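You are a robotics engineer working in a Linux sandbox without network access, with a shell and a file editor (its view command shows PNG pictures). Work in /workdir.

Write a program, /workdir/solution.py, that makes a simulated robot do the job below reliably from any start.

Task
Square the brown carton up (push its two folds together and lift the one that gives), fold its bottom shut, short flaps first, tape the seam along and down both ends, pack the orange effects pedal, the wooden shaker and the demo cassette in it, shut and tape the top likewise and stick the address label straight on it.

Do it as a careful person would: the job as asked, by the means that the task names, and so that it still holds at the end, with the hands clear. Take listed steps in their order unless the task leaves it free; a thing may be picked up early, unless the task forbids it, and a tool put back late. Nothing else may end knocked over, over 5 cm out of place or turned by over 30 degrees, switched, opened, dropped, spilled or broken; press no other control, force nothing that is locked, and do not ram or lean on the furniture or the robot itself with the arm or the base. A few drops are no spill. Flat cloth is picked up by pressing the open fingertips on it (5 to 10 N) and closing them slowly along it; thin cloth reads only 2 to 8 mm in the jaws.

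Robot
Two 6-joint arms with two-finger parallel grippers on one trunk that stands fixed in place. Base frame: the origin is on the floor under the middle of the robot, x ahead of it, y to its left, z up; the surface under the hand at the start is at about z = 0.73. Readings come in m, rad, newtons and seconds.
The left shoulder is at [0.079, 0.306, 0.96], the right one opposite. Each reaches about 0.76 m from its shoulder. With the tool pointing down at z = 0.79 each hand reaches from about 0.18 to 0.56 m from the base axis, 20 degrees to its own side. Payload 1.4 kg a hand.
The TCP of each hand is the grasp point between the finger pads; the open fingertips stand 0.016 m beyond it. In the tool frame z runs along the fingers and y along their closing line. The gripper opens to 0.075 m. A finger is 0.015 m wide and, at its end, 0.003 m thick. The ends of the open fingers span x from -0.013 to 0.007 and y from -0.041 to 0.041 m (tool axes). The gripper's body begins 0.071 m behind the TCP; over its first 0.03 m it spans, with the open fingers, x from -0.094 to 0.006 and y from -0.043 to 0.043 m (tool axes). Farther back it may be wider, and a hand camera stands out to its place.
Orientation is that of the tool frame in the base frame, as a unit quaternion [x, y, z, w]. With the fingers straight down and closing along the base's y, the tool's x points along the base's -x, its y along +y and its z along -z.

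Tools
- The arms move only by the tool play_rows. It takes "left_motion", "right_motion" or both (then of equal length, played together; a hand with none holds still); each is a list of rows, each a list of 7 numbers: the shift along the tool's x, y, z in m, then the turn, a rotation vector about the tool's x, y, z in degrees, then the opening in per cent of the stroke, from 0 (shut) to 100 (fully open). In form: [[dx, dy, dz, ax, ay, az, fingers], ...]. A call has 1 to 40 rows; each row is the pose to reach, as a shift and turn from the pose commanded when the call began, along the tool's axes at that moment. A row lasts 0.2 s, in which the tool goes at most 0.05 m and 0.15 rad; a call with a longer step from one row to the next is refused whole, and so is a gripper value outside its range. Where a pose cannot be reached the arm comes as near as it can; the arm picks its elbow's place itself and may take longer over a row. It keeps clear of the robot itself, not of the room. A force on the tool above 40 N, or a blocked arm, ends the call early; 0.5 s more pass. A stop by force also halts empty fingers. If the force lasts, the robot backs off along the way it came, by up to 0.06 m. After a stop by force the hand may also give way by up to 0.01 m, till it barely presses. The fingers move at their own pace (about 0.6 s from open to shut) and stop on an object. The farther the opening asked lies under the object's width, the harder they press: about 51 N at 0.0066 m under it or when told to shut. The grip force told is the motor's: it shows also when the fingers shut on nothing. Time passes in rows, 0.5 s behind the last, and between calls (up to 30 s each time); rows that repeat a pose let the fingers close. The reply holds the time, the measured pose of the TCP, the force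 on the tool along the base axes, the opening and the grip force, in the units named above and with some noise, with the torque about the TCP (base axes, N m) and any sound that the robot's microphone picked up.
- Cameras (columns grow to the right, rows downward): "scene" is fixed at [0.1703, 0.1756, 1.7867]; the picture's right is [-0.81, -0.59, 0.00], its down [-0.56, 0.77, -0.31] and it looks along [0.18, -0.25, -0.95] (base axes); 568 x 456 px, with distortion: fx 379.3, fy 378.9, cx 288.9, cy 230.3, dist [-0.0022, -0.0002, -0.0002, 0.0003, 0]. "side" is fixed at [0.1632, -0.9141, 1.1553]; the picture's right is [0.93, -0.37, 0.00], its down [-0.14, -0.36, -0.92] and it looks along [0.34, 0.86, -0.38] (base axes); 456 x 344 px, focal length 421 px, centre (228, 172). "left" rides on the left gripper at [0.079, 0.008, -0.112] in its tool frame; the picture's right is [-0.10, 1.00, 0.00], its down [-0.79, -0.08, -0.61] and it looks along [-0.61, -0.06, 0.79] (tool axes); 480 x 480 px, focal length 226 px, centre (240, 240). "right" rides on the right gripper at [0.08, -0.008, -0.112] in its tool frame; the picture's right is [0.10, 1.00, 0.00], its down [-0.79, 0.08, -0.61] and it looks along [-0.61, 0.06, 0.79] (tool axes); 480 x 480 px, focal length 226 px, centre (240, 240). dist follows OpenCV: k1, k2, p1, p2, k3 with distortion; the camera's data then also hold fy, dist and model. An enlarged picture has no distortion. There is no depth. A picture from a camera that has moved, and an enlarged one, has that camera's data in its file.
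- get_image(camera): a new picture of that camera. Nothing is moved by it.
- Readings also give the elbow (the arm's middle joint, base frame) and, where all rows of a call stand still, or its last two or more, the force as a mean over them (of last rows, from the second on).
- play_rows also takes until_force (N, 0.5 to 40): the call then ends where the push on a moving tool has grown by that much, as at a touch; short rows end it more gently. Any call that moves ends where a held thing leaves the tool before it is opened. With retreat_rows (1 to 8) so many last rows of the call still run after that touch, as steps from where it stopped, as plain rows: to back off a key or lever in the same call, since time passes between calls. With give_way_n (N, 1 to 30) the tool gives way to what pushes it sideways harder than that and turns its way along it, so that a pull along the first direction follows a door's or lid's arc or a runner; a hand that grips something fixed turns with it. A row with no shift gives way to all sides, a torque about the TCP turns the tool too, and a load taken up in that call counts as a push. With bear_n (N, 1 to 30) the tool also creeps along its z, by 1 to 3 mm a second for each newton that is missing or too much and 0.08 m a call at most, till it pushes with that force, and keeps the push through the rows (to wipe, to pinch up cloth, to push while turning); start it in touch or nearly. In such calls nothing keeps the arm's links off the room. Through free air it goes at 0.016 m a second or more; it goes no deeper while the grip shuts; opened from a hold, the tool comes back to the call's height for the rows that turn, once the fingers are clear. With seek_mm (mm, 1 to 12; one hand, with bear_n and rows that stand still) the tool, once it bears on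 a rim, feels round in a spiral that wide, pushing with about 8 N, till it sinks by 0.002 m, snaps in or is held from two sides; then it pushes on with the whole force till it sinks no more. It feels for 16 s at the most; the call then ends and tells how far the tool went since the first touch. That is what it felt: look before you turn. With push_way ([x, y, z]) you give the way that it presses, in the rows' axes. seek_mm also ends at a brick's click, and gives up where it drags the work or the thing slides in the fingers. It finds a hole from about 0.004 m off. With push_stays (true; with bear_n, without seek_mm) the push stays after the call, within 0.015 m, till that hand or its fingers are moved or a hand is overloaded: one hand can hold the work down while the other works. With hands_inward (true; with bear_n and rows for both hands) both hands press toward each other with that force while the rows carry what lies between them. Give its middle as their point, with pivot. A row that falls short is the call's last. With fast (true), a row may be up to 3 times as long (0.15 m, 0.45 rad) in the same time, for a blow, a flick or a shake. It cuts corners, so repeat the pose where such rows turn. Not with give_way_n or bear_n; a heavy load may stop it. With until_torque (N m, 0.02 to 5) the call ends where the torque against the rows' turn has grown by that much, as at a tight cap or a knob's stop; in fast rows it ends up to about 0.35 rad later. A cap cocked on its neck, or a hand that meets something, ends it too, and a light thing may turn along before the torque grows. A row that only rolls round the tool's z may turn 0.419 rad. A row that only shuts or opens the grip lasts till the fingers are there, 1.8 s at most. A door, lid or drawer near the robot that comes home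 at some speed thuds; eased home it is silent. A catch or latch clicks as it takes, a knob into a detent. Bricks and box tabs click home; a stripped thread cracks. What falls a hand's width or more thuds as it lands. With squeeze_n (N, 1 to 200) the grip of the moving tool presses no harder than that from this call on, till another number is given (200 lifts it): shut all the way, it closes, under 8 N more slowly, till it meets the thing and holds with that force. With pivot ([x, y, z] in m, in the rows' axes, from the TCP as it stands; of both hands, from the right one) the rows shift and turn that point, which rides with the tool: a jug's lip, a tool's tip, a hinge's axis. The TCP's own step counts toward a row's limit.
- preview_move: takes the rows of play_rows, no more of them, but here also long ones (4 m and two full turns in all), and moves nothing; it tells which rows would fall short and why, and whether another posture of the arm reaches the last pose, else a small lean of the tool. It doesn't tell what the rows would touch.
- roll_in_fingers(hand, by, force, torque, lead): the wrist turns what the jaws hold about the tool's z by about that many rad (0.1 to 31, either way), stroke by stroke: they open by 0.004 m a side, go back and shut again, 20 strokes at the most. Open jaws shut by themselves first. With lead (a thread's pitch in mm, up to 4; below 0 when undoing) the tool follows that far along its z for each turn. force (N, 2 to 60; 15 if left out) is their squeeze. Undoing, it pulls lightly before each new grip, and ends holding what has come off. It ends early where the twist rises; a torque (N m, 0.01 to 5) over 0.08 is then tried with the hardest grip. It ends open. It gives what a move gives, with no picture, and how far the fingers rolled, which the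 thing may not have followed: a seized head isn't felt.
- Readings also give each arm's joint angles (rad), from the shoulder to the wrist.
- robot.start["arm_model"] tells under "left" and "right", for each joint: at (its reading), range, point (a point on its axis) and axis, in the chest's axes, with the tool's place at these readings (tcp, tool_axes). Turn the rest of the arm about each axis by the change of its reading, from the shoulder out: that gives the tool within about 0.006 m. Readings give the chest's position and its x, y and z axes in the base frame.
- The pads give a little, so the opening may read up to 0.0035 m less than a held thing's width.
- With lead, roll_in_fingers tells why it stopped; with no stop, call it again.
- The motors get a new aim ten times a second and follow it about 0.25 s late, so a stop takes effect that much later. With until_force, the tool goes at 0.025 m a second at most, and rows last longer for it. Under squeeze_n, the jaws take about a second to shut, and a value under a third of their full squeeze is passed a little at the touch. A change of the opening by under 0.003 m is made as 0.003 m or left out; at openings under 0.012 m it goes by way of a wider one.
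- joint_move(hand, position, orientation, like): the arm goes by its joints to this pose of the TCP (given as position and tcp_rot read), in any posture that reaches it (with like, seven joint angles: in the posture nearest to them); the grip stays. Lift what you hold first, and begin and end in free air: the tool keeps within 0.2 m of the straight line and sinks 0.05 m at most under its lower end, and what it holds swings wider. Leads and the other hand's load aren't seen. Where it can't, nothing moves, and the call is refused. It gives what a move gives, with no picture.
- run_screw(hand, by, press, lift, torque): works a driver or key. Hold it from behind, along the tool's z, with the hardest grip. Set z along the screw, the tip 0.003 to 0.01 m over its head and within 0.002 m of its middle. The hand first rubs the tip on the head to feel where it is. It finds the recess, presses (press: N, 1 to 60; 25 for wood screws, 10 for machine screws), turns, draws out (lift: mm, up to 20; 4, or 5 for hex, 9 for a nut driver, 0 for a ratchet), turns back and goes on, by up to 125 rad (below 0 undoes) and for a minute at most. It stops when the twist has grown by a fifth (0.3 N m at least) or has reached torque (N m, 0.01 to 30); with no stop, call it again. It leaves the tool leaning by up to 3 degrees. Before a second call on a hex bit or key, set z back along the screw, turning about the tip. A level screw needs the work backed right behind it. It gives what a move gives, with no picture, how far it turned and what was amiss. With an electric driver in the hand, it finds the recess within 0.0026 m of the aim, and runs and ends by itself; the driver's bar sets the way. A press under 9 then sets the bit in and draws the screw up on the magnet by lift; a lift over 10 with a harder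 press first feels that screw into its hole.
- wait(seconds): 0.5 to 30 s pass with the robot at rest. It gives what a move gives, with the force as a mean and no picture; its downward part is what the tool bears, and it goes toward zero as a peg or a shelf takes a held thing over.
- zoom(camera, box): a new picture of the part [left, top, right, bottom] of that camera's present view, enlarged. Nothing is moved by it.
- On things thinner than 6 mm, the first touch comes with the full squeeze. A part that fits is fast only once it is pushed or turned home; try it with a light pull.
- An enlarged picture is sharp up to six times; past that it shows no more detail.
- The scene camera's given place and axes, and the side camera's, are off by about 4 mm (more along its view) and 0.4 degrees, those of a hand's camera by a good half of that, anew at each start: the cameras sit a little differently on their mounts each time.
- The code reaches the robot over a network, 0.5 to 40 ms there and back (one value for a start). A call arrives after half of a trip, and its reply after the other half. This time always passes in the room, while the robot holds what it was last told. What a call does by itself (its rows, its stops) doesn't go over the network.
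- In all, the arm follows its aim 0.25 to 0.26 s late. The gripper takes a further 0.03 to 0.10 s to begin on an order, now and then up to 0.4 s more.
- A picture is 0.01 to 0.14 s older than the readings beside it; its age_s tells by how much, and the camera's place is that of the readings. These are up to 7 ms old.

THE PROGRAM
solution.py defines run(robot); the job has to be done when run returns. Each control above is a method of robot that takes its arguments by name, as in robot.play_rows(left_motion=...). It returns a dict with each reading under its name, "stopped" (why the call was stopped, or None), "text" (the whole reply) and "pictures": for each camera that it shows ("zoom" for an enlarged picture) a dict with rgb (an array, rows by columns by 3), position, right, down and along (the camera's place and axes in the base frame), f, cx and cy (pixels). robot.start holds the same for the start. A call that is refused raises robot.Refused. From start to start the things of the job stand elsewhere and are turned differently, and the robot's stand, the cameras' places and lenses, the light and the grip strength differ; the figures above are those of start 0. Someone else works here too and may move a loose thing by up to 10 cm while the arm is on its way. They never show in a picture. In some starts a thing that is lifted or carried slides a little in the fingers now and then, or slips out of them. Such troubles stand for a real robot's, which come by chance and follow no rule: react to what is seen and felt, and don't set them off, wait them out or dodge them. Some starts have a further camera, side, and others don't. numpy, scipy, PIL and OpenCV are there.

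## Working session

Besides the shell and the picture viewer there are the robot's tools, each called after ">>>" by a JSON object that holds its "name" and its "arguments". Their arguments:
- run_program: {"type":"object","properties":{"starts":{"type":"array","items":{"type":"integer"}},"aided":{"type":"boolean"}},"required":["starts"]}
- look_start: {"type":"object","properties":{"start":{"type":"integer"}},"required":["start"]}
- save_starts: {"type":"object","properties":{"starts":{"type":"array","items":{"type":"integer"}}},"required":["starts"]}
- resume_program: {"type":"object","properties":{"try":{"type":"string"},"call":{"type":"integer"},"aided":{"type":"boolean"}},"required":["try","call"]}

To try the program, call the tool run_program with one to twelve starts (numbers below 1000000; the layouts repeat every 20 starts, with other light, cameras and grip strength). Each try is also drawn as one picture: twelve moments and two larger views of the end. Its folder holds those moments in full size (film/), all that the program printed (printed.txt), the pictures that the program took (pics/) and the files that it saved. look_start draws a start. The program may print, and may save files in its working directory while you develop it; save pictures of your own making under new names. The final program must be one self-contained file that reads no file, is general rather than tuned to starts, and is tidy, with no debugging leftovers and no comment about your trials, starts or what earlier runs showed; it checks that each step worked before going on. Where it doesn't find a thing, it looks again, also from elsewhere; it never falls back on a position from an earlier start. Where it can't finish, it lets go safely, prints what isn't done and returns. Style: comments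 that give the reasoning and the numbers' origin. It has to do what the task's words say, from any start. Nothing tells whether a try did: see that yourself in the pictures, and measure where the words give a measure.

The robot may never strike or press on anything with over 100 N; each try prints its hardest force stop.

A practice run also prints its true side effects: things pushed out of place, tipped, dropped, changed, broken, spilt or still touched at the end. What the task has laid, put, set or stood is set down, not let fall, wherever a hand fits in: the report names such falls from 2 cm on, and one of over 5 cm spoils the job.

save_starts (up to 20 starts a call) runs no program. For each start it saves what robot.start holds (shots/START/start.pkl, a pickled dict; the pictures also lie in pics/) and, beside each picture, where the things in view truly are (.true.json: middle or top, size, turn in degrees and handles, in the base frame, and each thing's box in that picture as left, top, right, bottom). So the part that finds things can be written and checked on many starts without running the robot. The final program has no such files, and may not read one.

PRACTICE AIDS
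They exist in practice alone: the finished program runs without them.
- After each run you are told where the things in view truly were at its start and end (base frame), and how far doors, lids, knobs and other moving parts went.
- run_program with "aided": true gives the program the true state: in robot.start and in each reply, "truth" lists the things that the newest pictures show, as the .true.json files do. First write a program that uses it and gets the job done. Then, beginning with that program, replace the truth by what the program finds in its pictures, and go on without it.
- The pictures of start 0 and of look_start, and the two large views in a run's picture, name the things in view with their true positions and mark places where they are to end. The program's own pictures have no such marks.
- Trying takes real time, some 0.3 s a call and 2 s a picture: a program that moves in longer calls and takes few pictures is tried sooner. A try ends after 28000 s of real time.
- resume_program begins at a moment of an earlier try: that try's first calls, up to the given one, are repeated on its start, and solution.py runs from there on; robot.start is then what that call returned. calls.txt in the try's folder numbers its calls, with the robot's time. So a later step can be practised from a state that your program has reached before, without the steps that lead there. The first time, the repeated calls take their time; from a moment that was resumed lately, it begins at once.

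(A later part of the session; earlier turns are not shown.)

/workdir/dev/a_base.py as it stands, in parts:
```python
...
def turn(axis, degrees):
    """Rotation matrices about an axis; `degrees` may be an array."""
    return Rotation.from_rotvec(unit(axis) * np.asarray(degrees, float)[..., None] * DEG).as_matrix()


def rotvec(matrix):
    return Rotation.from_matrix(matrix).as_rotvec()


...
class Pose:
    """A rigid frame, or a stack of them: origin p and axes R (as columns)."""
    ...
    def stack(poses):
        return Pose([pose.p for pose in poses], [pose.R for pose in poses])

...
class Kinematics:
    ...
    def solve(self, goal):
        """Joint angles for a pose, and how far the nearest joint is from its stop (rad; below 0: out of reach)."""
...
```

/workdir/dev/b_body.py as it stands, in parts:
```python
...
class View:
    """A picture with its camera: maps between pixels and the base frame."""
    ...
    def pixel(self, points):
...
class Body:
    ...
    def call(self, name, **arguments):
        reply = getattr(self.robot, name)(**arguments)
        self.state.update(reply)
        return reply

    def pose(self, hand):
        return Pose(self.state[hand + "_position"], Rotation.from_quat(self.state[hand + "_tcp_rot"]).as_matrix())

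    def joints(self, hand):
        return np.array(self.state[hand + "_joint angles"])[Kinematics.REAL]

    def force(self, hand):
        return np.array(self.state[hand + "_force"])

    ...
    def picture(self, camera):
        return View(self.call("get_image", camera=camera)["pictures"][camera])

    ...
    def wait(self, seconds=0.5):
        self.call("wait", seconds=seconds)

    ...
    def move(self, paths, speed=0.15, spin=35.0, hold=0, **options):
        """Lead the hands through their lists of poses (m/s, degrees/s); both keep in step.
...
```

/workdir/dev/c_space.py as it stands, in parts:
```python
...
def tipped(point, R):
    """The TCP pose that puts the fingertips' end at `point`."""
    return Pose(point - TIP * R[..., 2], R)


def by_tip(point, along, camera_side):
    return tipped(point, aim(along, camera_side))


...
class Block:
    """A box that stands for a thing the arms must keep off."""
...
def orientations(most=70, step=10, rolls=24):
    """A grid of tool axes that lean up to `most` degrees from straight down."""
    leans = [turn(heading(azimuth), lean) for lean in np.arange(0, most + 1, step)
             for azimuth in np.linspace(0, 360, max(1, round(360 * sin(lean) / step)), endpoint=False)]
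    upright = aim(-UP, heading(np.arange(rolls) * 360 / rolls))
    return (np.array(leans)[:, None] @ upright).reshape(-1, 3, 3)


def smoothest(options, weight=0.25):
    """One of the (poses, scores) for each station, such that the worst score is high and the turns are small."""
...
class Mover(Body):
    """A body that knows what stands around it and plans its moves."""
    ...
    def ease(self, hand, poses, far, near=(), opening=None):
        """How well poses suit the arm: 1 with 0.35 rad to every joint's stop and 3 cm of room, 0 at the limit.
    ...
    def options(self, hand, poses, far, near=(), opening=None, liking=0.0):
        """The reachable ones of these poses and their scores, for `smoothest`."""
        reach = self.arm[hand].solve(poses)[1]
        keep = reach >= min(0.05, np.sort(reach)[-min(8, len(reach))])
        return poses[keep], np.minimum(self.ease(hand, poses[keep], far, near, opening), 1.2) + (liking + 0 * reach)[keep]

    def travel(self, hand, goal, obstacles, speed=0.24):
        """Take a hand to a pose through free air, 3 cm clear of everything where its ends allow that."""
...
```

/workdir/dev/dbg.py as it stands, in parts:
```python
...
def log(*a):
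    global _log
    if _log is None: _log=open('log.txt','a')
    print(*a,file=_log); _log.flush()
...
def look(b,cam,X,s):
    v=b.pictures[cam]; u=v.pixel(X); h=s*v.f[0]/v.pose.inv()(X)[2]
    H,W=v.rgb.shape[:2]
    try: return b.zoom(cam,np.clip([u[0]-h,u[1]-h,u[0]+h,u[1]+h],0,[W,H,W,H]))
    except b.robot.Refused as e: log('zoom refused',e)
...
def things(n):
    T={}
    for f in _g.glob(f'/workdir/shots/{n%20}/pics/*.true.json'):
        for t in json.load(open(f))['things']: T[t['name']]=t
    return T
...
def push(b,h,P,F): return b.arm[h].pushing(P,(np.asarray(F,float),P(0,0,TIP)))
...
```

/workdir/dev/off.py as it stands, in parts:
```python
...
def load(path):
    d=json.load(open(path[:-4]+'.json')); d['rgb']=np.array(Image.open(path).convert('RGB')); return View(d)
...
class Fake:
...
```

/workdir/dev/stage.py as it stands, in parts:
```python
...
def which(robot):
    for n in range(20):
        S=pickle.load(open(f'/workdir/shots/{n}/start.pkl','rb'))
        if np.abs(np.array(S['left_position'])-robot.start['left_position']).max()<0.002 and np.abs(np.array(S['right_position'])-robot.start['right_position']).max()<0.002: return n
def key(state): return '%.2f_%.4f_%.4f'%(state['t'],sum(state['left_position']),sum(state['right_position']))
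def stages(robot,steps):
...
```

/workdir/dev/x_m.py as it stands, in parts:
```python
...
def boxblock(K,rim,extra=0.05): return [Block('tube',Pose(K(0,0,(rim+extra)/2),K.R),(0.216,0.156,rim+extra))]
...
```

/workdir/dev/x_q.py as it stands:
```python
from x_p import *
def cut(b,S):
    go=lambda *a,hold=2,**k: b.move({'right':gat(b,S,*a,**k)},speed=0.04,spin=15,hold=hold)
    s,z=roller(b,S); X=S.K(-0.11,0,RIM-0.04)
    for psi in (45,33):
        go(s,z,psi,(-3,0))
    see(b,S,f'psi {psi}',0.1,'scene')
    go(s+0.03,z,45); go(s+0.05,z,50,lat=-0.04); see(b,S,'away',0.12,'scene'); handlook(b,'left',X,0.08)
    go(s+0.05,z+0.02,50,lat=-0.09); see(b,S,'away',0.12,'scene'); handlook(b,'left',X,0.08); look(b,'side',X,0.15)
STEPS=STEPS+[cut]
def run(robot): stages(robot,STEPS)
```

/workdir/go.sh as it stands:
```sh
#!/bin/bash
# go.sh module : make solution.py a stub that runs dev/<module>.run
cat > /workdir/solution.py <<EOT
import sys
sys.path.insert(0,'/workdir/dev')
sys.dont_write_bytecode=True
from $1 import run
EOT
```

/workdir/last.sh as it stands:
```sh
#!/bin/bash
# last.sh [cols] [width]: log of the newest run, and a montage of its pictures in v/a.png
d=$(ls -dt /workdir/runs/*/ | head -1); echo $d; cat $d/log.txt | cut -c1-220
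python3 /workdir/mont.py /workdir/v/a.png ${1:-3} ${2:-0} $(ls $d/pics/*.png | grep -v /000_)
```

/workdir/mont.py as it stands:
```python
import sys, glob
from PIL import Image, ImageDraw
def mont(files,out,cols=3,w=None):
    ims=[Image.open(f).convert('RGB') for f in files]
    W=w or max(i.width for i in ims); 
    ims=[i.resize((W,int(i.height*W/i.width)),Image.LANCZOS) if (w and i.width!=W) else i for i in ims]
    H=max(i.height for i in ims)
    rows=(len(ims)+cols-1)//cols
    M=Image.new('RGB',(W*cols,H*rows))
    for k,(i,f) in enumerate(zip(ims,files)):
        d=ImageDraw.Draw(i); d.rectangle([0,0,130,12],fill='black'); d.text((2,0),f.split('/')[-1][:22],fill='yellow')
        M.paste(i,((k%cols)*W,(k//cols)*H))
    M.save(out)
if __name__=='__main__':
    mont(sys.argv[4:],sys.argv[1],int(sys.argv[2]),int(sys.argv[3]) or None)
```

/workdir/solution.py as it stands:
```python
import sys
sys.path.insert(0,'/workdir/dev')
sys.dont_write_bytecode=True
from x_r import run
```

View /workdir/v/a.png

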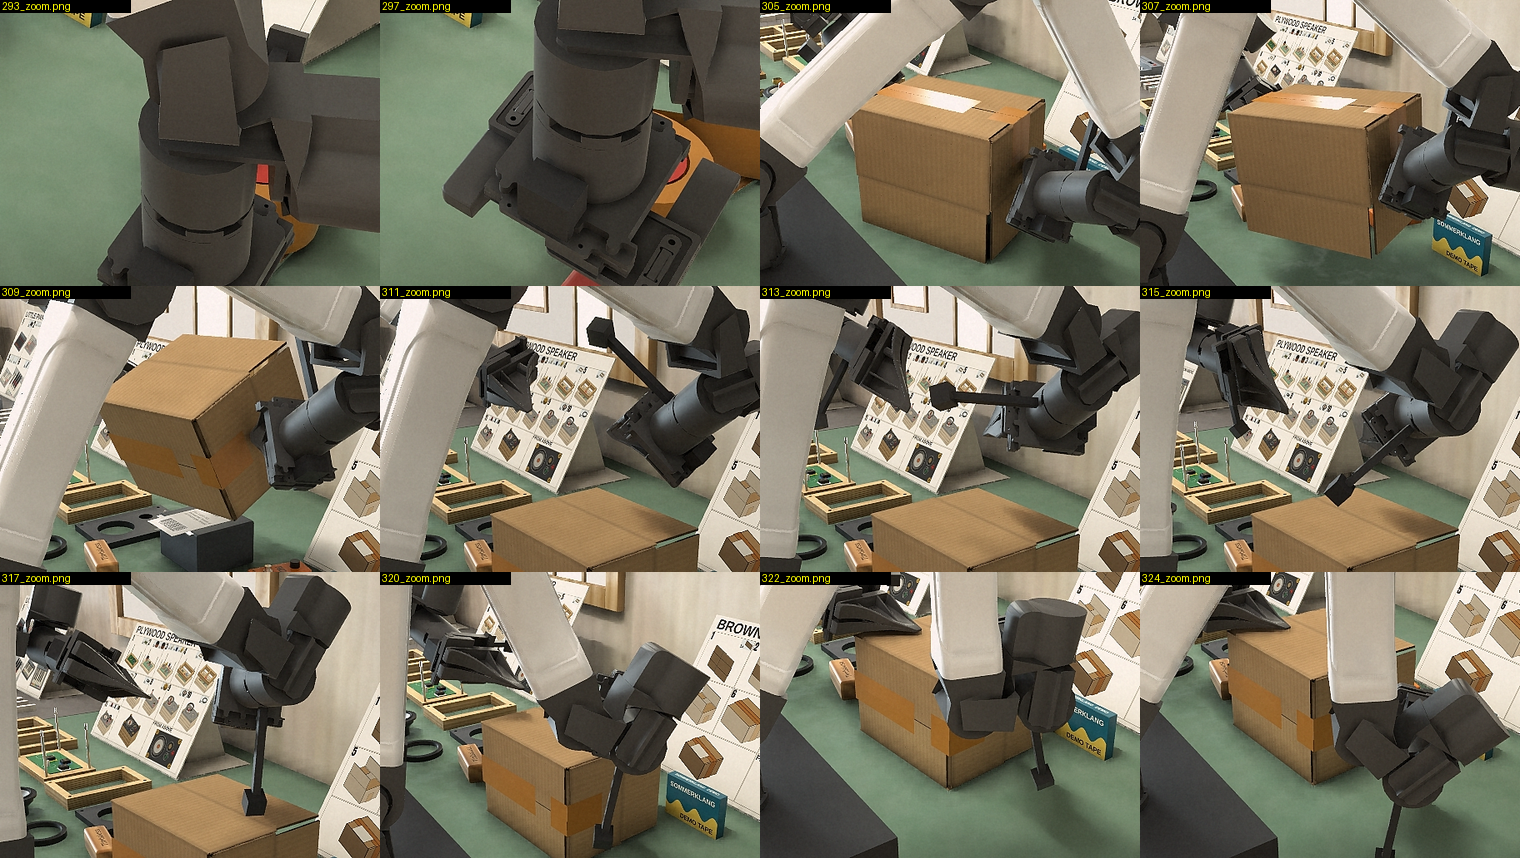

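```bash
cd /workdir
cat > dev/x_s.py <<'E'
from x_r import *
def cpose(b):
    T={t['name']:np.array(t['centre']) for t in b.state['truth'] if 'centre' in t}
    try:
        L_,R_=T['brown carton left wall'],T['brown carton right wall']; c=(L_+R_)/2
        n=c-T['brown carton'] if 'brown carton' in T else T['brown carton back wall']-c
    except KeyError: return None
    return Pose(c,aim(np.cross(R_-L_,n),R_-L_))
ENDS=orientations(40,10,24)
def lay(b,S):
    K=S.K; E={'left':-1,'right':1}; u_,v_=K.R[:,0],K.R[:,1]
    piv=vec(0,-0.042,0.14); p0=K(piv); rad=np.hypot(0.12,0.14); 
    edge=K(0,-0.075,0); arc=lambda a,dz=0: edge+turn(u_,-a)@K.R@vec(0,-0.12,0.14)+dz*UP
    way=[p0,p0+0.02*UP,p0+0.04*UP,p0+0.06*UP+0.02*v_,arc(60,0.025),arc(60,-0.002),arc(70,-0.003),arc(80,-0.003),arc(90,-0.004)]
    R={}
    for h,e in E.items():
        Rs=K.R@turn(Y,e*90)@ENDS; wall=Block('wall',Pose(K(0,0,0.15),K.R),(0.216,0.4,0.4))
        sc=np.min([np.minimum(b.ease(h,tipped(p+e*0.108*u_,Rs),B,[wall],0),1.2) for p in (way[0],way[3],way[-1])],0)+0.8*np.abs(Rs[:,:,2]@u_)
        R[h]=Rs[sc.argmax()]; log(h,sc.max(),np.round(K.R.T@R[h],2).T.tolist())
    P=lambda h,p,out=0: tipped(p+E[h]*(0.108+out)*u_,R[h])
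    b.move({h:[0] for h in HANDS})
    for h in HANDS: b.travel(h,P(h,p0+0.02*UP,0.03),B+boxblock(K,RIM,0))
    at=lambda h,p,F,w=0.4: push(b,h,P(h,p),-E[h]*F*u_+w*UP)
    def show(tag,p):
        look(b,'side',p,0.2); C=cpose(b)
        if C: log(tag,'c',np.round(K.inv()(C.p)*1000),'rot',np.round(rotvec(K.R.T@C.R)/DEG),'tips',[np.round(C.inv()(b.pose(h)(0,0,TIP))*1000) for h in HANDS],b.force('left')@K.R//0.1*0.1,b.force('right')@K.R//0.1*0.1)
    b.move({h:[P(h,p0,0.012),at(h,p0,2,0),at(h,p0,FS,0)] for h in HANDS},speed=0.04,hold=2); show('squeezed',p0)
    for k,p in enumerate(way[1:]):
        b.move({h:at(h,p,FS) for h in HANDS},speed=0.06); show(k,p)
    b.move({h:[P(h,p),P(h,p+0.02*UP,0.03)] for h in HANDS},speed=0.05); show('free',p)
    for h in HANDS: b.travel(h,HOME[h],B+[Block('c',Pose(K(0,0.015,0.078),K.R),(0.22,0.2,0.16))])
STEPS=STEPS[:-1]+[lay]
def run(robot): stages(robot,STEPS)
E
./go.sh x_s
```

```text
(no output)
```

>>> {"name": "resume_program", "arguments": {"try": "053_start9", "call": 251, "aided": true}}

```text
start 9: the program ran to its end; ended at 320 s after 2 calls; force stops 0; side effects: none; picture: runs/054_start9/film.png
truly, at the start (base frame, m): brown carton middle [0.375, -0.185, 0.732], turned -90.0 degrees; orange effects pedal middle [0.564, -0.095, 0.749], turned -102.0 degrees; brown carton inside top [0.33, -0.185, 0.808], turned -90.0 degrees; wooden shaker middle [0.364, 0.108, 0.748], turned -13.0 degrees; demo cassette middle [0.565, -0.26, 0.765], turned -88.0 degrees; address label middle [0.5, 0.055, 0.805], turned -90.0 degrees; woofer middle [0.315, 0.365, 0.759], turned -90.0 degrees; brass thumb nut middle [0.295, 0.463, 0.737], turned -90.0 degrees; brass thumb nut middle [0.35, 0.463, 0.737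], turned -90.0 degrees; woofer ring middle [0.315, 0.245, 0.735], turned -90.0 degrees; plywood frame middle [0.49, 0.385, 0.742], turned 0.0 degrees; brown carton left bottom flap middle [0.29, -0.155, 0.738], turned to 0.0 degrees (shut 90.0, open 0.0); brown carton front bottom flap middle [0.286, -0.185, 0.732], turned to 0.0 degrees (shut 90.0, open 0.0); brown carton left wall middle [0.375, -0.155, 0.738], turned to 2.0 degrees (shut 90.0, open 0.0); brown carton back bottom flap middle [0.286, -0.335, 0.741], turned to 0.0 degrees (shut 90.0, open 0.0); brown carton back wall middle [0.375, -0.335, 0.741], turned to 178.0 degrees (shut 90.0, open 0.0)
truly, at the end (base frame, m): brown carton middle [0.3, -0.207, 0.856], turned -66.0 degrees; orange effects pedal middle [0.565, -0.095, 0.749], turned -102.0 degrees; brown carton inside top [0.37, -0.176, 0.901], turned -66.0 degrees; wooden shaker middle [0.364, 0.108, 0.748], turned -13.0 degrees; demo cassette middle [0.565, -0.26, 0.765], turned -88.0 degrees; address label middle [0.5, 0.055, 0.805], turned -90.0 degrees; brown carton left wall middle [0.326, -0.079, 0.856], turned to 89.4 degrees (shut 90.0, open 0.0); brown carton left bottom flap middle [0.342, -0.114, 0.903], turned to 90.4 degrees (shut 90.0, open 0.0); brown carton left top flap middle [0.327, -0.079, 0.772], turned to 0.4 degrees (shut 90.0, open 0.0); brown carton front bottom flap middle [0.335, -0.191, 0.907], turned to 90.2 degrees (shut 90.0, open 0.0); brown carton back bottom flap middle [0.406, -0.161, 0.907], turned to 89.9 degrees (shut 90.0, open 0.0); brown carton back wall middle [0.441, -0.145, 0.856], turned to 90.6 degrees (shut 90.0, open 0.0); brown carton front top flap middle [0.3, -0.207, 0.768], turned to -0.3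 degrees (shut 90.0, open 0.0); brown carton back top flap middle [0.439, -0.146, 0.768], turned to 1.8 degrees (shut 90.0, open 0.0); brown carton right bottom flap middle [0.399, -0.239, 0.903], turned to 89.9 degrees (shut 90.0, open 0.0); brown carton right wall middle [0.414, -0.273, 0.856], turned to 89.4 degrees (shut 90.0, open 0.0)
truly, parts that move: brown carton left bottom flap turns from 90 (shut) to 0 (open) degrees: 0 at the start, 0 to 90.4 on the way, 90.4 at the end; brown carton front bottom flap turns from 90 (shut) to 0 (open) degrees: 0 at the start, 0 to 90.2 on the way, 90.2 at the end; brown carton left wall turns from 90 (shut) to 0 (open) degrees: 2 at the start, 2 to 89.4 on the way, 89.4 at the end; brown carton back bottom flap turns from 90 (shut) to 0 (open) degrees: 0 at the start, 0 to 89.9 on the way, 89.9 at the end; brown carton back wall turns from 90 (shut) to 0 (open) degrees: 178 at the start, 90.6 to 178 on the way, 90.6 at the end; brown carton left top flap turns from 90 (shut) to 0 (open) degrees: 0.4 at the start, 0.4 to 0.4 on the way, 0.4 at the end; brown carton right bottom flap turns from 90 (shut) to 0 (open) degrees: 89.9 at the start, 89.9 to 89.9 on the way, 89.9 at the end; brown carton back top flap turns from 90 (shut) to 0 (open) degrees: 2.4 at the start, 1.8 to 2.4 on the way, 1.8 at the end
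```

```bash
cd /workdir; ./last.sh 5 300
```

```text
/workdir/runs/054_start9/
resume /workdir/ck/315.30_1.5588_0.8402.pkl 315.30_1.5584_0.8401
left 1.9517540966287268 [[-0.24, -0.28, -0.93], [-0.24, 0.94, -0.22], [0.94, 0.17, -0.3]]
right 0.17151998135418123 [[0.18, -0.31, -0.93], [-0.62, -0.77, 0.14], [-0.77, 0.55, -0.33]]
Traceback (most recent call last):
  File "/workdir/dev/stage.py", line 20, in stages
    try: s(b,S)
         ~^^^^^
  File "/workdir/dev/x_s.py", line 22, in lay
    for h in HANDS: b.travel(h,P(h,p0+0.02*UP,0.03),B+boxblock(K,RIM,0))
                    ~~~~~~~~^^^^^^^^^^^^^^^^^^^^^^^^^^^^^^^^^^^^^^^^^^^^
  File "/workdir/dev/c_space.py", line 205, in travel
    raise Failed(f"the {hand} arm does not reach its goal")
a_base.Failed: the right arm does not reach its goal
ls: cannot access '/workdir/runs/054_start9//pics/*.png': No such file or directory
Traceback (most recent call last):
  File "/workdir/mont.py", line 15, in <module>
    mont(sys.argv[4:],sys.argv[1],int(sys.argv[2]),int(sys.argv[3]) or None)
    ~~~~^^^^^^^^^^^^^^^^^^^^^^^^^^^^^^^^^^^^^^^^^^^^^^^^^^^^^^^^^^^^^^^^^^^^
  File "/workdir/mont.py", line 7, in mont
    H=max(i.height for i in ims)
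ValueError: max() iterable argument is empty
```

```bash
cd /workdir; python3 - <<'E'
s=open('dev/x_s.py').read()
a=s.index("    R={}\n"); e=s.index("    b.move({h:[0] for h in HANDS})")
s=s[:a]+'''    R={}
    for h,e in E.items():
        Rs=K.R@turn(Y,e*90)@ENDS; wall=Block('wall',Pose(K(0,0,0.15),K.R),(0.216,0.4,0.4))
        Ps,sc=smoothest([b.options(h,tipped(p+e*0.108*u_,Rs),B,[wall],0,liking=0.3*np.abs(Rs[:,:,2]@u_)) for p in way],weight=2)
        R[h]=[Q.R for Q in Ps]; log(h,sc,[np.round(K.R.T@Q.R[:,2],2).tolist() for Q in Ps[::4]],np.round(K.R.T@Ps[0].R[:,0],2))
    near=lambda p: int(np.argmin([np.linalg.norm(p-w) for w in way]))
    P=lambda h,p,out=0: tipped(p+E[h]*(0.108+out)*u_,R[h][near(p)])
'''+s[e:]
s=s.replace("orientations(40,10,24)","orientations(60,10,24)")
open('dev/x_s.py','w').write(s)
E
```

```text
(no output)
```

>>> {"name": "resume_program", "arguments": {"try": "053_start9", "call": 251, "aided": true}}

```text
start 9: the program ran to its end; ended at 346 s after 26 calls; force stops 0; side effects: none; picture: runs/055_start9/film.png
truly, at the start (base frame, m): brown carton middle [0.375, -0.185, 0.732], turned -90.0 degrees; orange effects pedal middle [0.564, -0.095, 0.749], turned -102.0 degrees; brown carton inside top [0.33, -0.185, 0.808], turned -90.0 degrees; wooden shaker middle [0.364, 0.108, 0.748], turned -13.0 degrees; demo cassette middle [0.565, -0.26, 0.765], turned -88.0 degrees; address label middle [0.5, 0.055, 0.805], turned -90.0 degrees; woofer middle [0.315, 0.365, 0.759], turned -90.0 degrees; brass thumb nut middle [0.295, 0.463, 0.737], turned -90.0 degrees; brass thumb nut middle [0.35, 0.463, 0.737], turned -90.0 degrees; woofer ring middle [0.315, 0.245, 0.735], turned -90.0 degrees; plywood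 frame middle [0.49, 0.385, 0.742], turned 0.0 degrees; brown carton left bottom flap middle [0.29, -0.155, 0.738], turned to 0.0 degrees (shut 90.0, open 0.0); brown carton front bottom flap middle [0.286, -0.185, 0.732], turned to 0.0 degrees (shut 90.0, open 0.0); brown carton left wall middle [0.375, -0.155, 0.738], turned to 2.0 degrees (shut 90.0, open 0.0); brown carton back bottom flap middle [0.286, -0.335, 0.741], turned to 0.0 degrees (shut 90.0, open 0.0); brown carton back wall middle [0.375, -0.335, 0.741], turned to 178.0 degrees (shut 90.0, open 0.0)
truly, at the end (base frame, m): brown carton middle [0.428, -0.151, 0.885], turned -62.0 degrees; orange effects pedal middle [0.565, -0.095, 0.749], turned -102.0 degrees; wooden shaker middle [0.364, 0.108, 0.748], turned -13.0 degrees; demo cassette middle [0.565, -0.26, 0.765], turned -88.0 degrees; address label middle [0.5, 0.055, 0.805], turned -90.0 degrees; brown carton right top flap middle [0.403, -0.285, 0.809], turned to 0.1 degrees (shut 90.0, open 0.0); woofer ring middle [0.315, 0.245, 0.735], turned -90.0 degrees; woofer middle [0.315, 0.365, 0.759], turned -90.0 degrees; brown carton front top flap middle [0.35, -0.192, 0.886], turned to -0.3 degrees (shut 90.0, open 0.0); red tape gun middle [0.435, -0.566, 0.759], turned 12.0 degrees; grey baffle middle [0.49, 0.238, 0.741], turned 0.0 degrees; brown carton right wall middle [0.478, -0.246, 0.808], turned to 89.4 degrees (shut 90.0, open 0.0); plywood frame middle [0.49, 0.385, 0.742], turned 0.0 degrees; brass thumb nut middle [0.295, 0.463, 0.737], turned -90.0 degrees; brass thumb nut middle [0.35, 0.463, 0.737], turned -90.0 degrees; brown carton back top flap middle [0.35, -0.193, 0.732], turned to 1.1 degrees (shut 90.0, open 0.0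)
truly, parts that move: brown carton left bottom flap turns from 90 (shut) to 0 (open) degrees: 0 at the start, 0 to 90.4 on the way, 89.9 at the end; brown carton front bottom flap turns from 90 (shut) to 0 (open) degrees: 0 at the start, 0 to 90.2 on the way, 90.2 at the end; brown carton left wall turns from 90 (shut) to 0 (open) degrees: 2 at the start, 2 to 89.4 on the way, 89.4 at the end; brown carton back bottom flap turns from 90 (shut) to 0 (open) degrees: 0 at the start, 0 to 89.9 on the way, 89.8 at the end; brown carton back wall turns from 90 (shut) to 0 (open) degrees: 178 at the start, 90.6 to 178 on the way, 90.6 at the end; brown carton right wall turns from 90 (shut) to 0 (open) degrees: 89.4 at the start, 89.4 to 89.4 on the way, 89.4 at the end; brown carton right bottom flap turns from 90 (shut) to 0 (open) degrees: 89.9 at the start, 89.9 to 89.9 on the way, 89.9 at the end; brown carton right top flap turns from 90 (shut) to 0 (open) degrees: 0.1 at the start, 0.1 to 0.1 on the way, 0.1 at the end
```

```bash
cd /workdir; ./last.sh 5 300
```

```text
/workdir/runs/055_start9/
resume /workdir/ck/315.30_1.5588_0.8402.pkl 315.30_1.5584_0.8401
left 1.4819077862357726 [[0.94, 0.0, -0.34], [0.94, 0.0, -0.34], [0.94, 0.0, -0.34]] [-0.24  0.71 -0.66]
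right 0.5091487435953939 [[-0.64, 0.6, -0.48], [-0.64, 0.6, -0.48], [-0.64, 0.6, -0.48]] [-0.09 -0.68 -0.73]
squeezed c [ -2.  -0. 126.] rot [0. 0. 3.] tips [array([-109.,  -39.,   16.]), array([103., -32.,   3.])] [-5.8 -0.2  0.5] [ 6.7 -0.1 -0.7]
0 c [ -2.  -2. 138.] rot [-9. -0.  3.] tips [array([-108.,  -39.,   17.]), array([104., -32.,   4.])] [-6.3 -0.4 -1.2] [ 6.  -0.1 -1. ]
1 c [ -1.  -5. 148.] rot [-26.  -1.   3.] tips [array([-108.,  -43.,   14.]), array([104., -32.,   5.])] [-6.7 -0.2 -1.7] [ 5.9  0.  -1. ]
2 c [  1.  -8. 150.] rot [-69.  -3.   3.] tips [array([-108.,  -52.,   10.]), array([104., -35.,   7.])] [-7.5 -0.4 -0.9] [ 5.7  0.5 -1.2]
3 c [  1.  -4. 149.] rot [-78.  -3.   1.] tips [array([-108.,  -55.,    4.]), array([104., -35.,   7.])] [-6.  -1.2  0.4] [ 6.6  0.2 -0.9]
4 c [  1.   4. 127.] rot [-66.  -2.   3.] tips [array([-109.,  -54.,    8.]), array([104., -35.,   7.])] [-6.7 -0.7  0.2] [6.7 1.1 0. ]
5 c [  1.  27. 110.] rot [-75.  -3.   2.] tips [array([-109.,  -54.,    5.]), array([104., -35.,   8.])] [-6.4 -0.3  0.2] [ 5.5 -1.  -0.5]
6 c [ 0. 46. 91.] rot [-85.  -3.   1.] tips [array([-109.,  -53.,    2.]), array([104., -36.,   8.])] [-6.9 -0.7  0.6] [ 6.  -0.9 -0.9]
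7 c [ 1. 66. 78.] rot [-90.  -3.   3.] tips [array([-109.,  -41.,    3.]), array([104., -36.,  10.])] [-5.8 -1.1  0.1] [ 4.1 -0.3  0.5]
free c [ 1. 66. 78.] rot [-90.  -3.   3.] tips [array([-140.,  -56.,   10.]), array([136., -44.,   5.])] [ 0.9 -0.2 -0.5] [-0.3 -0.7 -0.3]
MARK lay call 277 t=346
```

```bash
cd /workdir
python3 - <<'E'
import json
d=json.load(open('/workdir/shots/9/pics/000_right.true.json'))
print([k for k in d]); 
for t in d['things'][:3]: print(t)
print({k:v for k,v in d.items() if k!='things'})
import glob
for n in range(20):
    T={}
    for f in glob.glob(f'/workdir/shots/{n}/pics/*.true.json'):
        for t in json.load(open(f))['things']: T[t['name']]=t
    c=json.load(open(f'/workdir/shots/{n}/pics/000_scene.json'))
    print(n,T['brown carton']['centre'][2],[round(x,2) for x in c['position']],[round(x,2) for x in c['along']],round(c['f']),len(glob.glob(f'/workdir/shots/{n}/pics/*side.png')),[T[k]['size'] for k in ('orange effects pedal','wooden shaker','demo cassette') if k in T] if n<3 else '')
E
```

```text
['time_s', 'things']
{'name': 'brown carton', 'centre': [0.375, -0.185, 0.732], 'size': [0.21, 0.101, 0.004], 'yaw': -90.0, 'tilt': 0, 'foot_top_z': [0.73, 0.733]}
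{'name': 'orange effects pedal', 'centre': [0.564, -0.095, 0.749], 'size': [0.04, 0.092, 0.039], 'yaw': -102.0, 'tilt': 0, 'foot_top_z': [0.73, 0.769], 'box': [269, 230, 294, 269]}
{'name': 'brown carton inside', 'top': [0.33, -0.185, 0.808], 'size': [0.198, 0.138], 'yaw': -90.0}
{'time_s': 0.0}Traceback (most recent call last):
  File "<stdin>", line 12, in <module>
KeyError: 'brown carton'
```

View /workdir/v/scenes0.png

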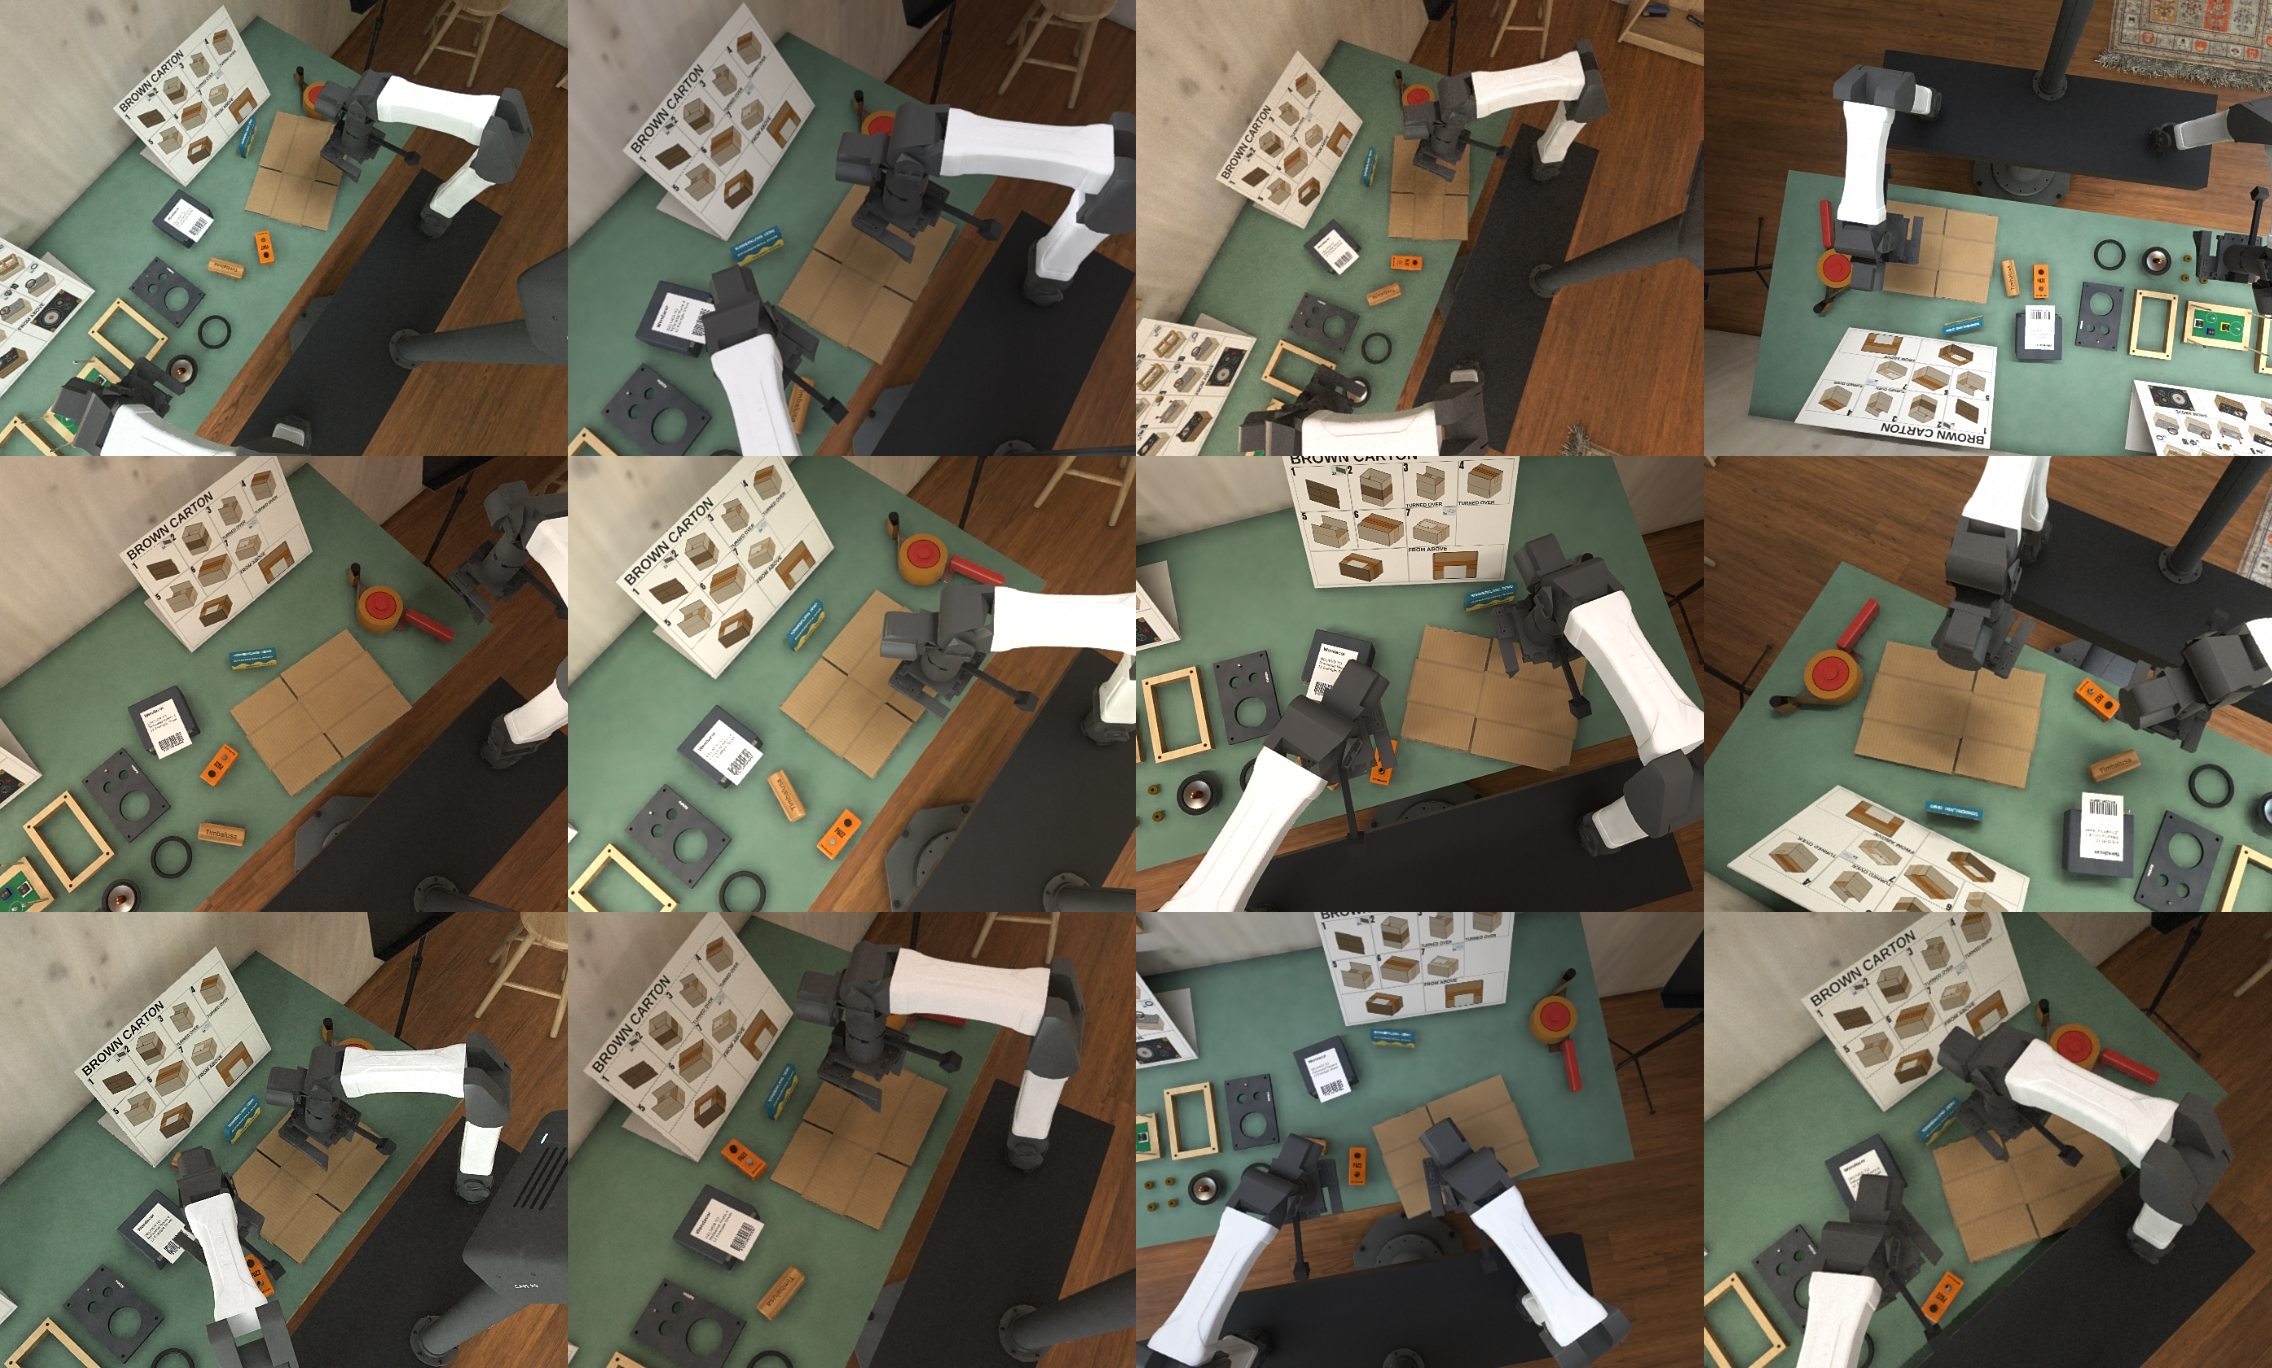

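```bash
cd /workdir/dev; cat > y_err.py <<'E'
from off import *
import itertools
C8=np.array(list(itertools.product((-.5,.5),repeat=3)))
for n in range(20):
    S=Fake(n).start; out=f'{n:2d}'
    for cam in ('scene','left','right'):
        v=View(S['pictures'][cam]); H,W=v.rgb.shape[:2]; T=json.load(open(f'/workdir/shots/{n}/pics/000_{cam}.true.json'))['things']
        T=[t for t in T if 'box' in t and 'size' in t and 'centre' in t and len(t['size'])==3 and 'gun' not in t['name'] and min(t['box'][:2])>1 and t['box'][2]<W-2 and t['box'][3]<H-2 and 'woofer' not in t['name'] and t.get('tilt',0)==0]
        P0=v.pose; piv=P0.p if cam=='scene' else np.array(S[cam+'_position'])
        def res(x):
            R=Rotation.from_rotvec(x[:3]).as_matrix(); v.pose=Pose(piv+R@(P0.p-piv)+x[3:],R@P0.R); r=[]
            for t in T:
                u=v.pixel(Pose(t['centre'],turn(UP,t['yaw']))(C8*t['size']))+0.5; r+=list(np.r_[u.min(0),u.max(0)]-np.array(t['box'])-[0.5,0.5,-0.5,-0.5])
            return np.r_[r,x[:3]/0.1,x[3:]/(0.004 if cam=='scene' else 0.012)]
        if len(T)<2: out+=f' | {cam} few'; continue
        s=optimize.least_squares(res,np.zeros(6),loss='soft_l1',f_scale=1); r=res(s.x)
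        if cam=='scene':
            X=vec(0.38,-0.15,0.78); u=v.pixel(X); v.pose=P0; d=v.hit(u,0.78)-X
            out+=f" z {min(t['foot_top_z'][0] for t in T):.3f} cam {np.round(P0.p,2)} f {v.f[0]:.0f} err {np.round(d[:2]*1000)} ({np.median(np.abs(r[:-6])):.1f})"
        else: out+=f' | {len(T)} rot {np.round(s.x[:3]/DEG,1)} t {np.round(s.x[3:]*1000)} ({np.median(np.abs(r[:-6])):.1f})'
    print(out.replace('  ',' ').replace('. ',' '))
E
python3 y_err.py
```

```text
 0 z 0.730 cam [0.17 0.18 1.79] f 379 err [-2 4.] (0.8) | 5 rot [ 0.4 -3.5 4.5] t [-1 -3 11.] (0.9) | 4 rot [-3.3 1.2 1 ] t [-5 1 18.] (1.8)
 1 z 0.730 cam [0.17 0.14 1.76] f 501 err [-6 15.] (0.9) | 5 rot [-20.1  5.4 -2.4] t [12 75 13.] (1.3) | 4 rot [ 0.3 -0  1.7] t [-4 -9 13.] (1.6)
 2 z 0.730 cam [0.21 0.21 1.78] f 344 err [-11  1.] (0.8) | 6 rot [-4.1 2.5 -3.7] t [14 0 5.] (1.6) | 4 rot [ 2.5 -5.8 2 ] t [-6 7 6.] (1.3)
 3 z 0.730 cam [ 0.4 -0.09 1.85] f 392 err [-1 -3.] (1.0) | 4 rot [-4.6 8  2.4] t [20 2 10.] (1.5) | 4 rot [ 0.1 5 -0.3] t [-2 -2 15.] (1.7)
 4 z 0.730 cam [0.22 0.13 1.83] f 474 err [-7 3.] (0.7) | 7 rot [-1.8 -0.7 -3.1] t [-4 11 4.] (2.0) | right few
 5 z 0.730 cam [0.26 0.17 1.82] f 531 err [-2 -7.] (1.2) | 4 rot [-10.8  7.4 -4.4] t [ 45 57 -35.] (1.6) | 4 rot [ 1.6 -1  3 ] t [ 8 -17  4.] (1.6)
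 6 z 0.730 cam [ 0.25 -0.04 1.74] f 475 err [ 4 -0.] (1.1) | 5 rot [0.5 1.2 1.2] t [ 2 -2 10.] (1.0) | right few
 7 z 0.730 cam [ 0.6 -0.11 1.71] f 474 err [10 -1.] (0.8) | 5 rot [-29.1 -2.3 -7.7] t [ -3 118 -40.] (2.1) | 5 rot [1 0.9 1.8] t [18 -7 12.] (1.2)
 8 z 0.730 cam [0.06 0.29 2.01] f 612 err [ 6 -8.] (1.9) | 6 rot [-2.7 6.1 2 ] t [23 3 23.] (1.9) | 5 rot [-0.7 1.6 1.1] t [ 6 -3 8.] (1.5)
 9 z 0.730 cam [0.17 0.2 1.82] f 560 err [ 2 12.] (1.1) | 4 rot [1.4 1.9 1.9] t [-0 -3 5.] (1.2) | 4 rot [ 1.5 0.3 -0.3] t [-1 -1 7.] (1.0)
10 z 0.730 cam [ 0.34 -0.11 1.79] f 420 err [3 5.] (0.7) | 5 rot [-4.4 7.7 1.1] t [15 22 50.] (2.2) | 3 rot [-0.6 2.7 -0.2] t [-1 -6 19.] (1.1)
11 z 0.730 cam [ 0.18 -0.06 1.77] f 497 err [-1 -8.] (1.1) | 5 rot [-3.8 9.4 -1.8] t [39 19 28.] (2.4) | 3 rot [-1.9 0.9 -2.1] t [-15  5  4.] (1.0)
12 z 0.730 cam [0.29 0.3 1.8 ] f 604 err [-11  7.] (1.2) | 3 rot [-6.5 3.9 5.9] t [-113  40  20.] (2.5) | 3 rot [ 0.8 -6.9 5.3] t [-22 14 -8.] (1.1)
13 z 0.730 cam [0.03 0.06 1.74] f 555 err [5 3.] (1.5) | 5 rot [-1.6 5.1 0.7] t [11 13 12.] (2.3) | 2 rot [ 1.2 -0.7 4.2] t [-9 -3 8.] (0.6)
14 z 0.730 cam [0.12 0.03 1.85] f 534 err [ 7 -10.] (0.8) | 3 rot [0 2.3 0.8] t [12 7 12.] (0.7) | 4 rot [0.2 1.6 5.2] t [10 2 11.] (1.3)
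15 z 0.730 cam [ 0.32 -0.02 1.79] f 426 err [7 2.] (1.0) | 5 rot [-9.3 -1.2 0 ] t [-15 43  6.] (1.4) | 5 rot [ 3.8 -4.8 3 ] t [ -5 -14 -1.] (2.4)
16 z 0.730 cam [-0.01 0.11 1.86] f 592 err [ -1 -17.] (1.5) | 5 rot [ 1 -0.3 1.8] t [ 3 -4 15.] (1.4) | 3 rot [ 6.3 -2.4 1.5] t [ -8 -25 -11.] (1.0)
17 z 0.730 cam [-0.02 -0  2.05] f 612 err [-7 6.] (1.6) | 6 rot [-0.5 10.3 -1.6] t [22 19 14.] (1.3) | 4 rot [-1.7 0.8 2 ] t [ 0 6 15.] (1.2)
18 z 0.730 cam [0.21 0.26 1.78] f 612 err [8 1.] (0.7) | 5 rot [ 1.2 -2.6 2.1] t [-6 11 8.] (1.2) | 4 rot [-0.4 4.5 -3.4] t [-0 3 26.] (1.1)
19 z 0.730 cam [ 0.69 -0.02 1.66] f 462 err [-2 -3.] (1.3) | 5 rot [-6.7 1.3 -3 ] t [-2 42 18.] (1.4) | 5 rot [ 3.8 -4.4 -2.7] t [-6 4 11.] (3.3)
```

```bash
cd /workdir
cat > dev/x_cal.py <<'E'
from stage import *
CAM={h:Pose([0.0795,0.008*s,-0.112],Rotation.from_matrix(np.column_stack([[-0.1*s,1,0],[-0.79,-0.08*s,-0.61],[-0.61,-0.06*s,0.79]])).as_matrix()) for h,s in (('left',1),('right',-1))}
def flat(n):
    T=things(n); 
    if 'brown carton' in T: t=T['brown carton']; return Pose([*t['centre'][:2],0.73],turn(UP,t['yaw']))
    t=T['brown carton inside']; R=turn(UP,t['yaw']); p=np.array(t['top'])+0.045*R[:,1]; p[2]=0.73; return Pose(p,R)
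def run(robot):
    b=Mover(robot); n=which(robot); C=flat(n); M=C(0.075,0,0); rng=np.random.default_rng(1)
    B=[Block('low',Pose((0.5,0,0.77)),(1.2,2,0.1)),Block('sign',Pose(C(0.1,0.4,0.15),C.R),(0.6,0.2,0.36))]
    G=orientations(80,10,24); data=[]
    HOME={'left':by_tip(vec(0.2,0.55,0.97),vec(0.2,0.4,-1),vec(-1,-1,0)),'right':by_tip(vec(0.2,-0.6,0.97),vec(0.2,-0.4,-1),vec(-1,1,0))}
    for h in HANDS: b.travel(h,HOME[h],B)
    b.picture('scene'); look(b,'scene',M,0.25)
    for h in HANDS:
        cam=Pose(np.zeros((len(G),3)),G)*CAM[h]; P=Pose.stack([Pose(M-cam.R[i,:,2]*d-cam.p[i],G[i]) for d in (0.28,0.36) for i in range(len(G))])
        ok=(b.ease(h,P,B,(),0.075)>0.6)&((P*CAM[h]).R[:,2,2]<-0.55); P=P[ok]; q=b.arm[h].solve(P)[0]
        ch=[0]
        for k in range(11): ch.append(int(np.linalg.norm((q[:,None]-q[ch])*vec(2,1,1,1,1,0.7),axis=-1).min(1).argmax()))
        ch.sort(key=lambda i:q[i,5])
        for i in ch:
            try: b.travel(h,P[i],B)
            except Failed as e: log(e); continue
            b.wait(0.5); r=b.call('get_image',camera=h)
            data.append((h,b.joints(h),b.pose(h),b.cmd[h],r['pictures'][h]))
        b.travel(h,HOME[h],B)
    pickle.dump(data,open('cal.pkl','wb'))
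E
./go.sh x_cal
```

```text
(no output)
```

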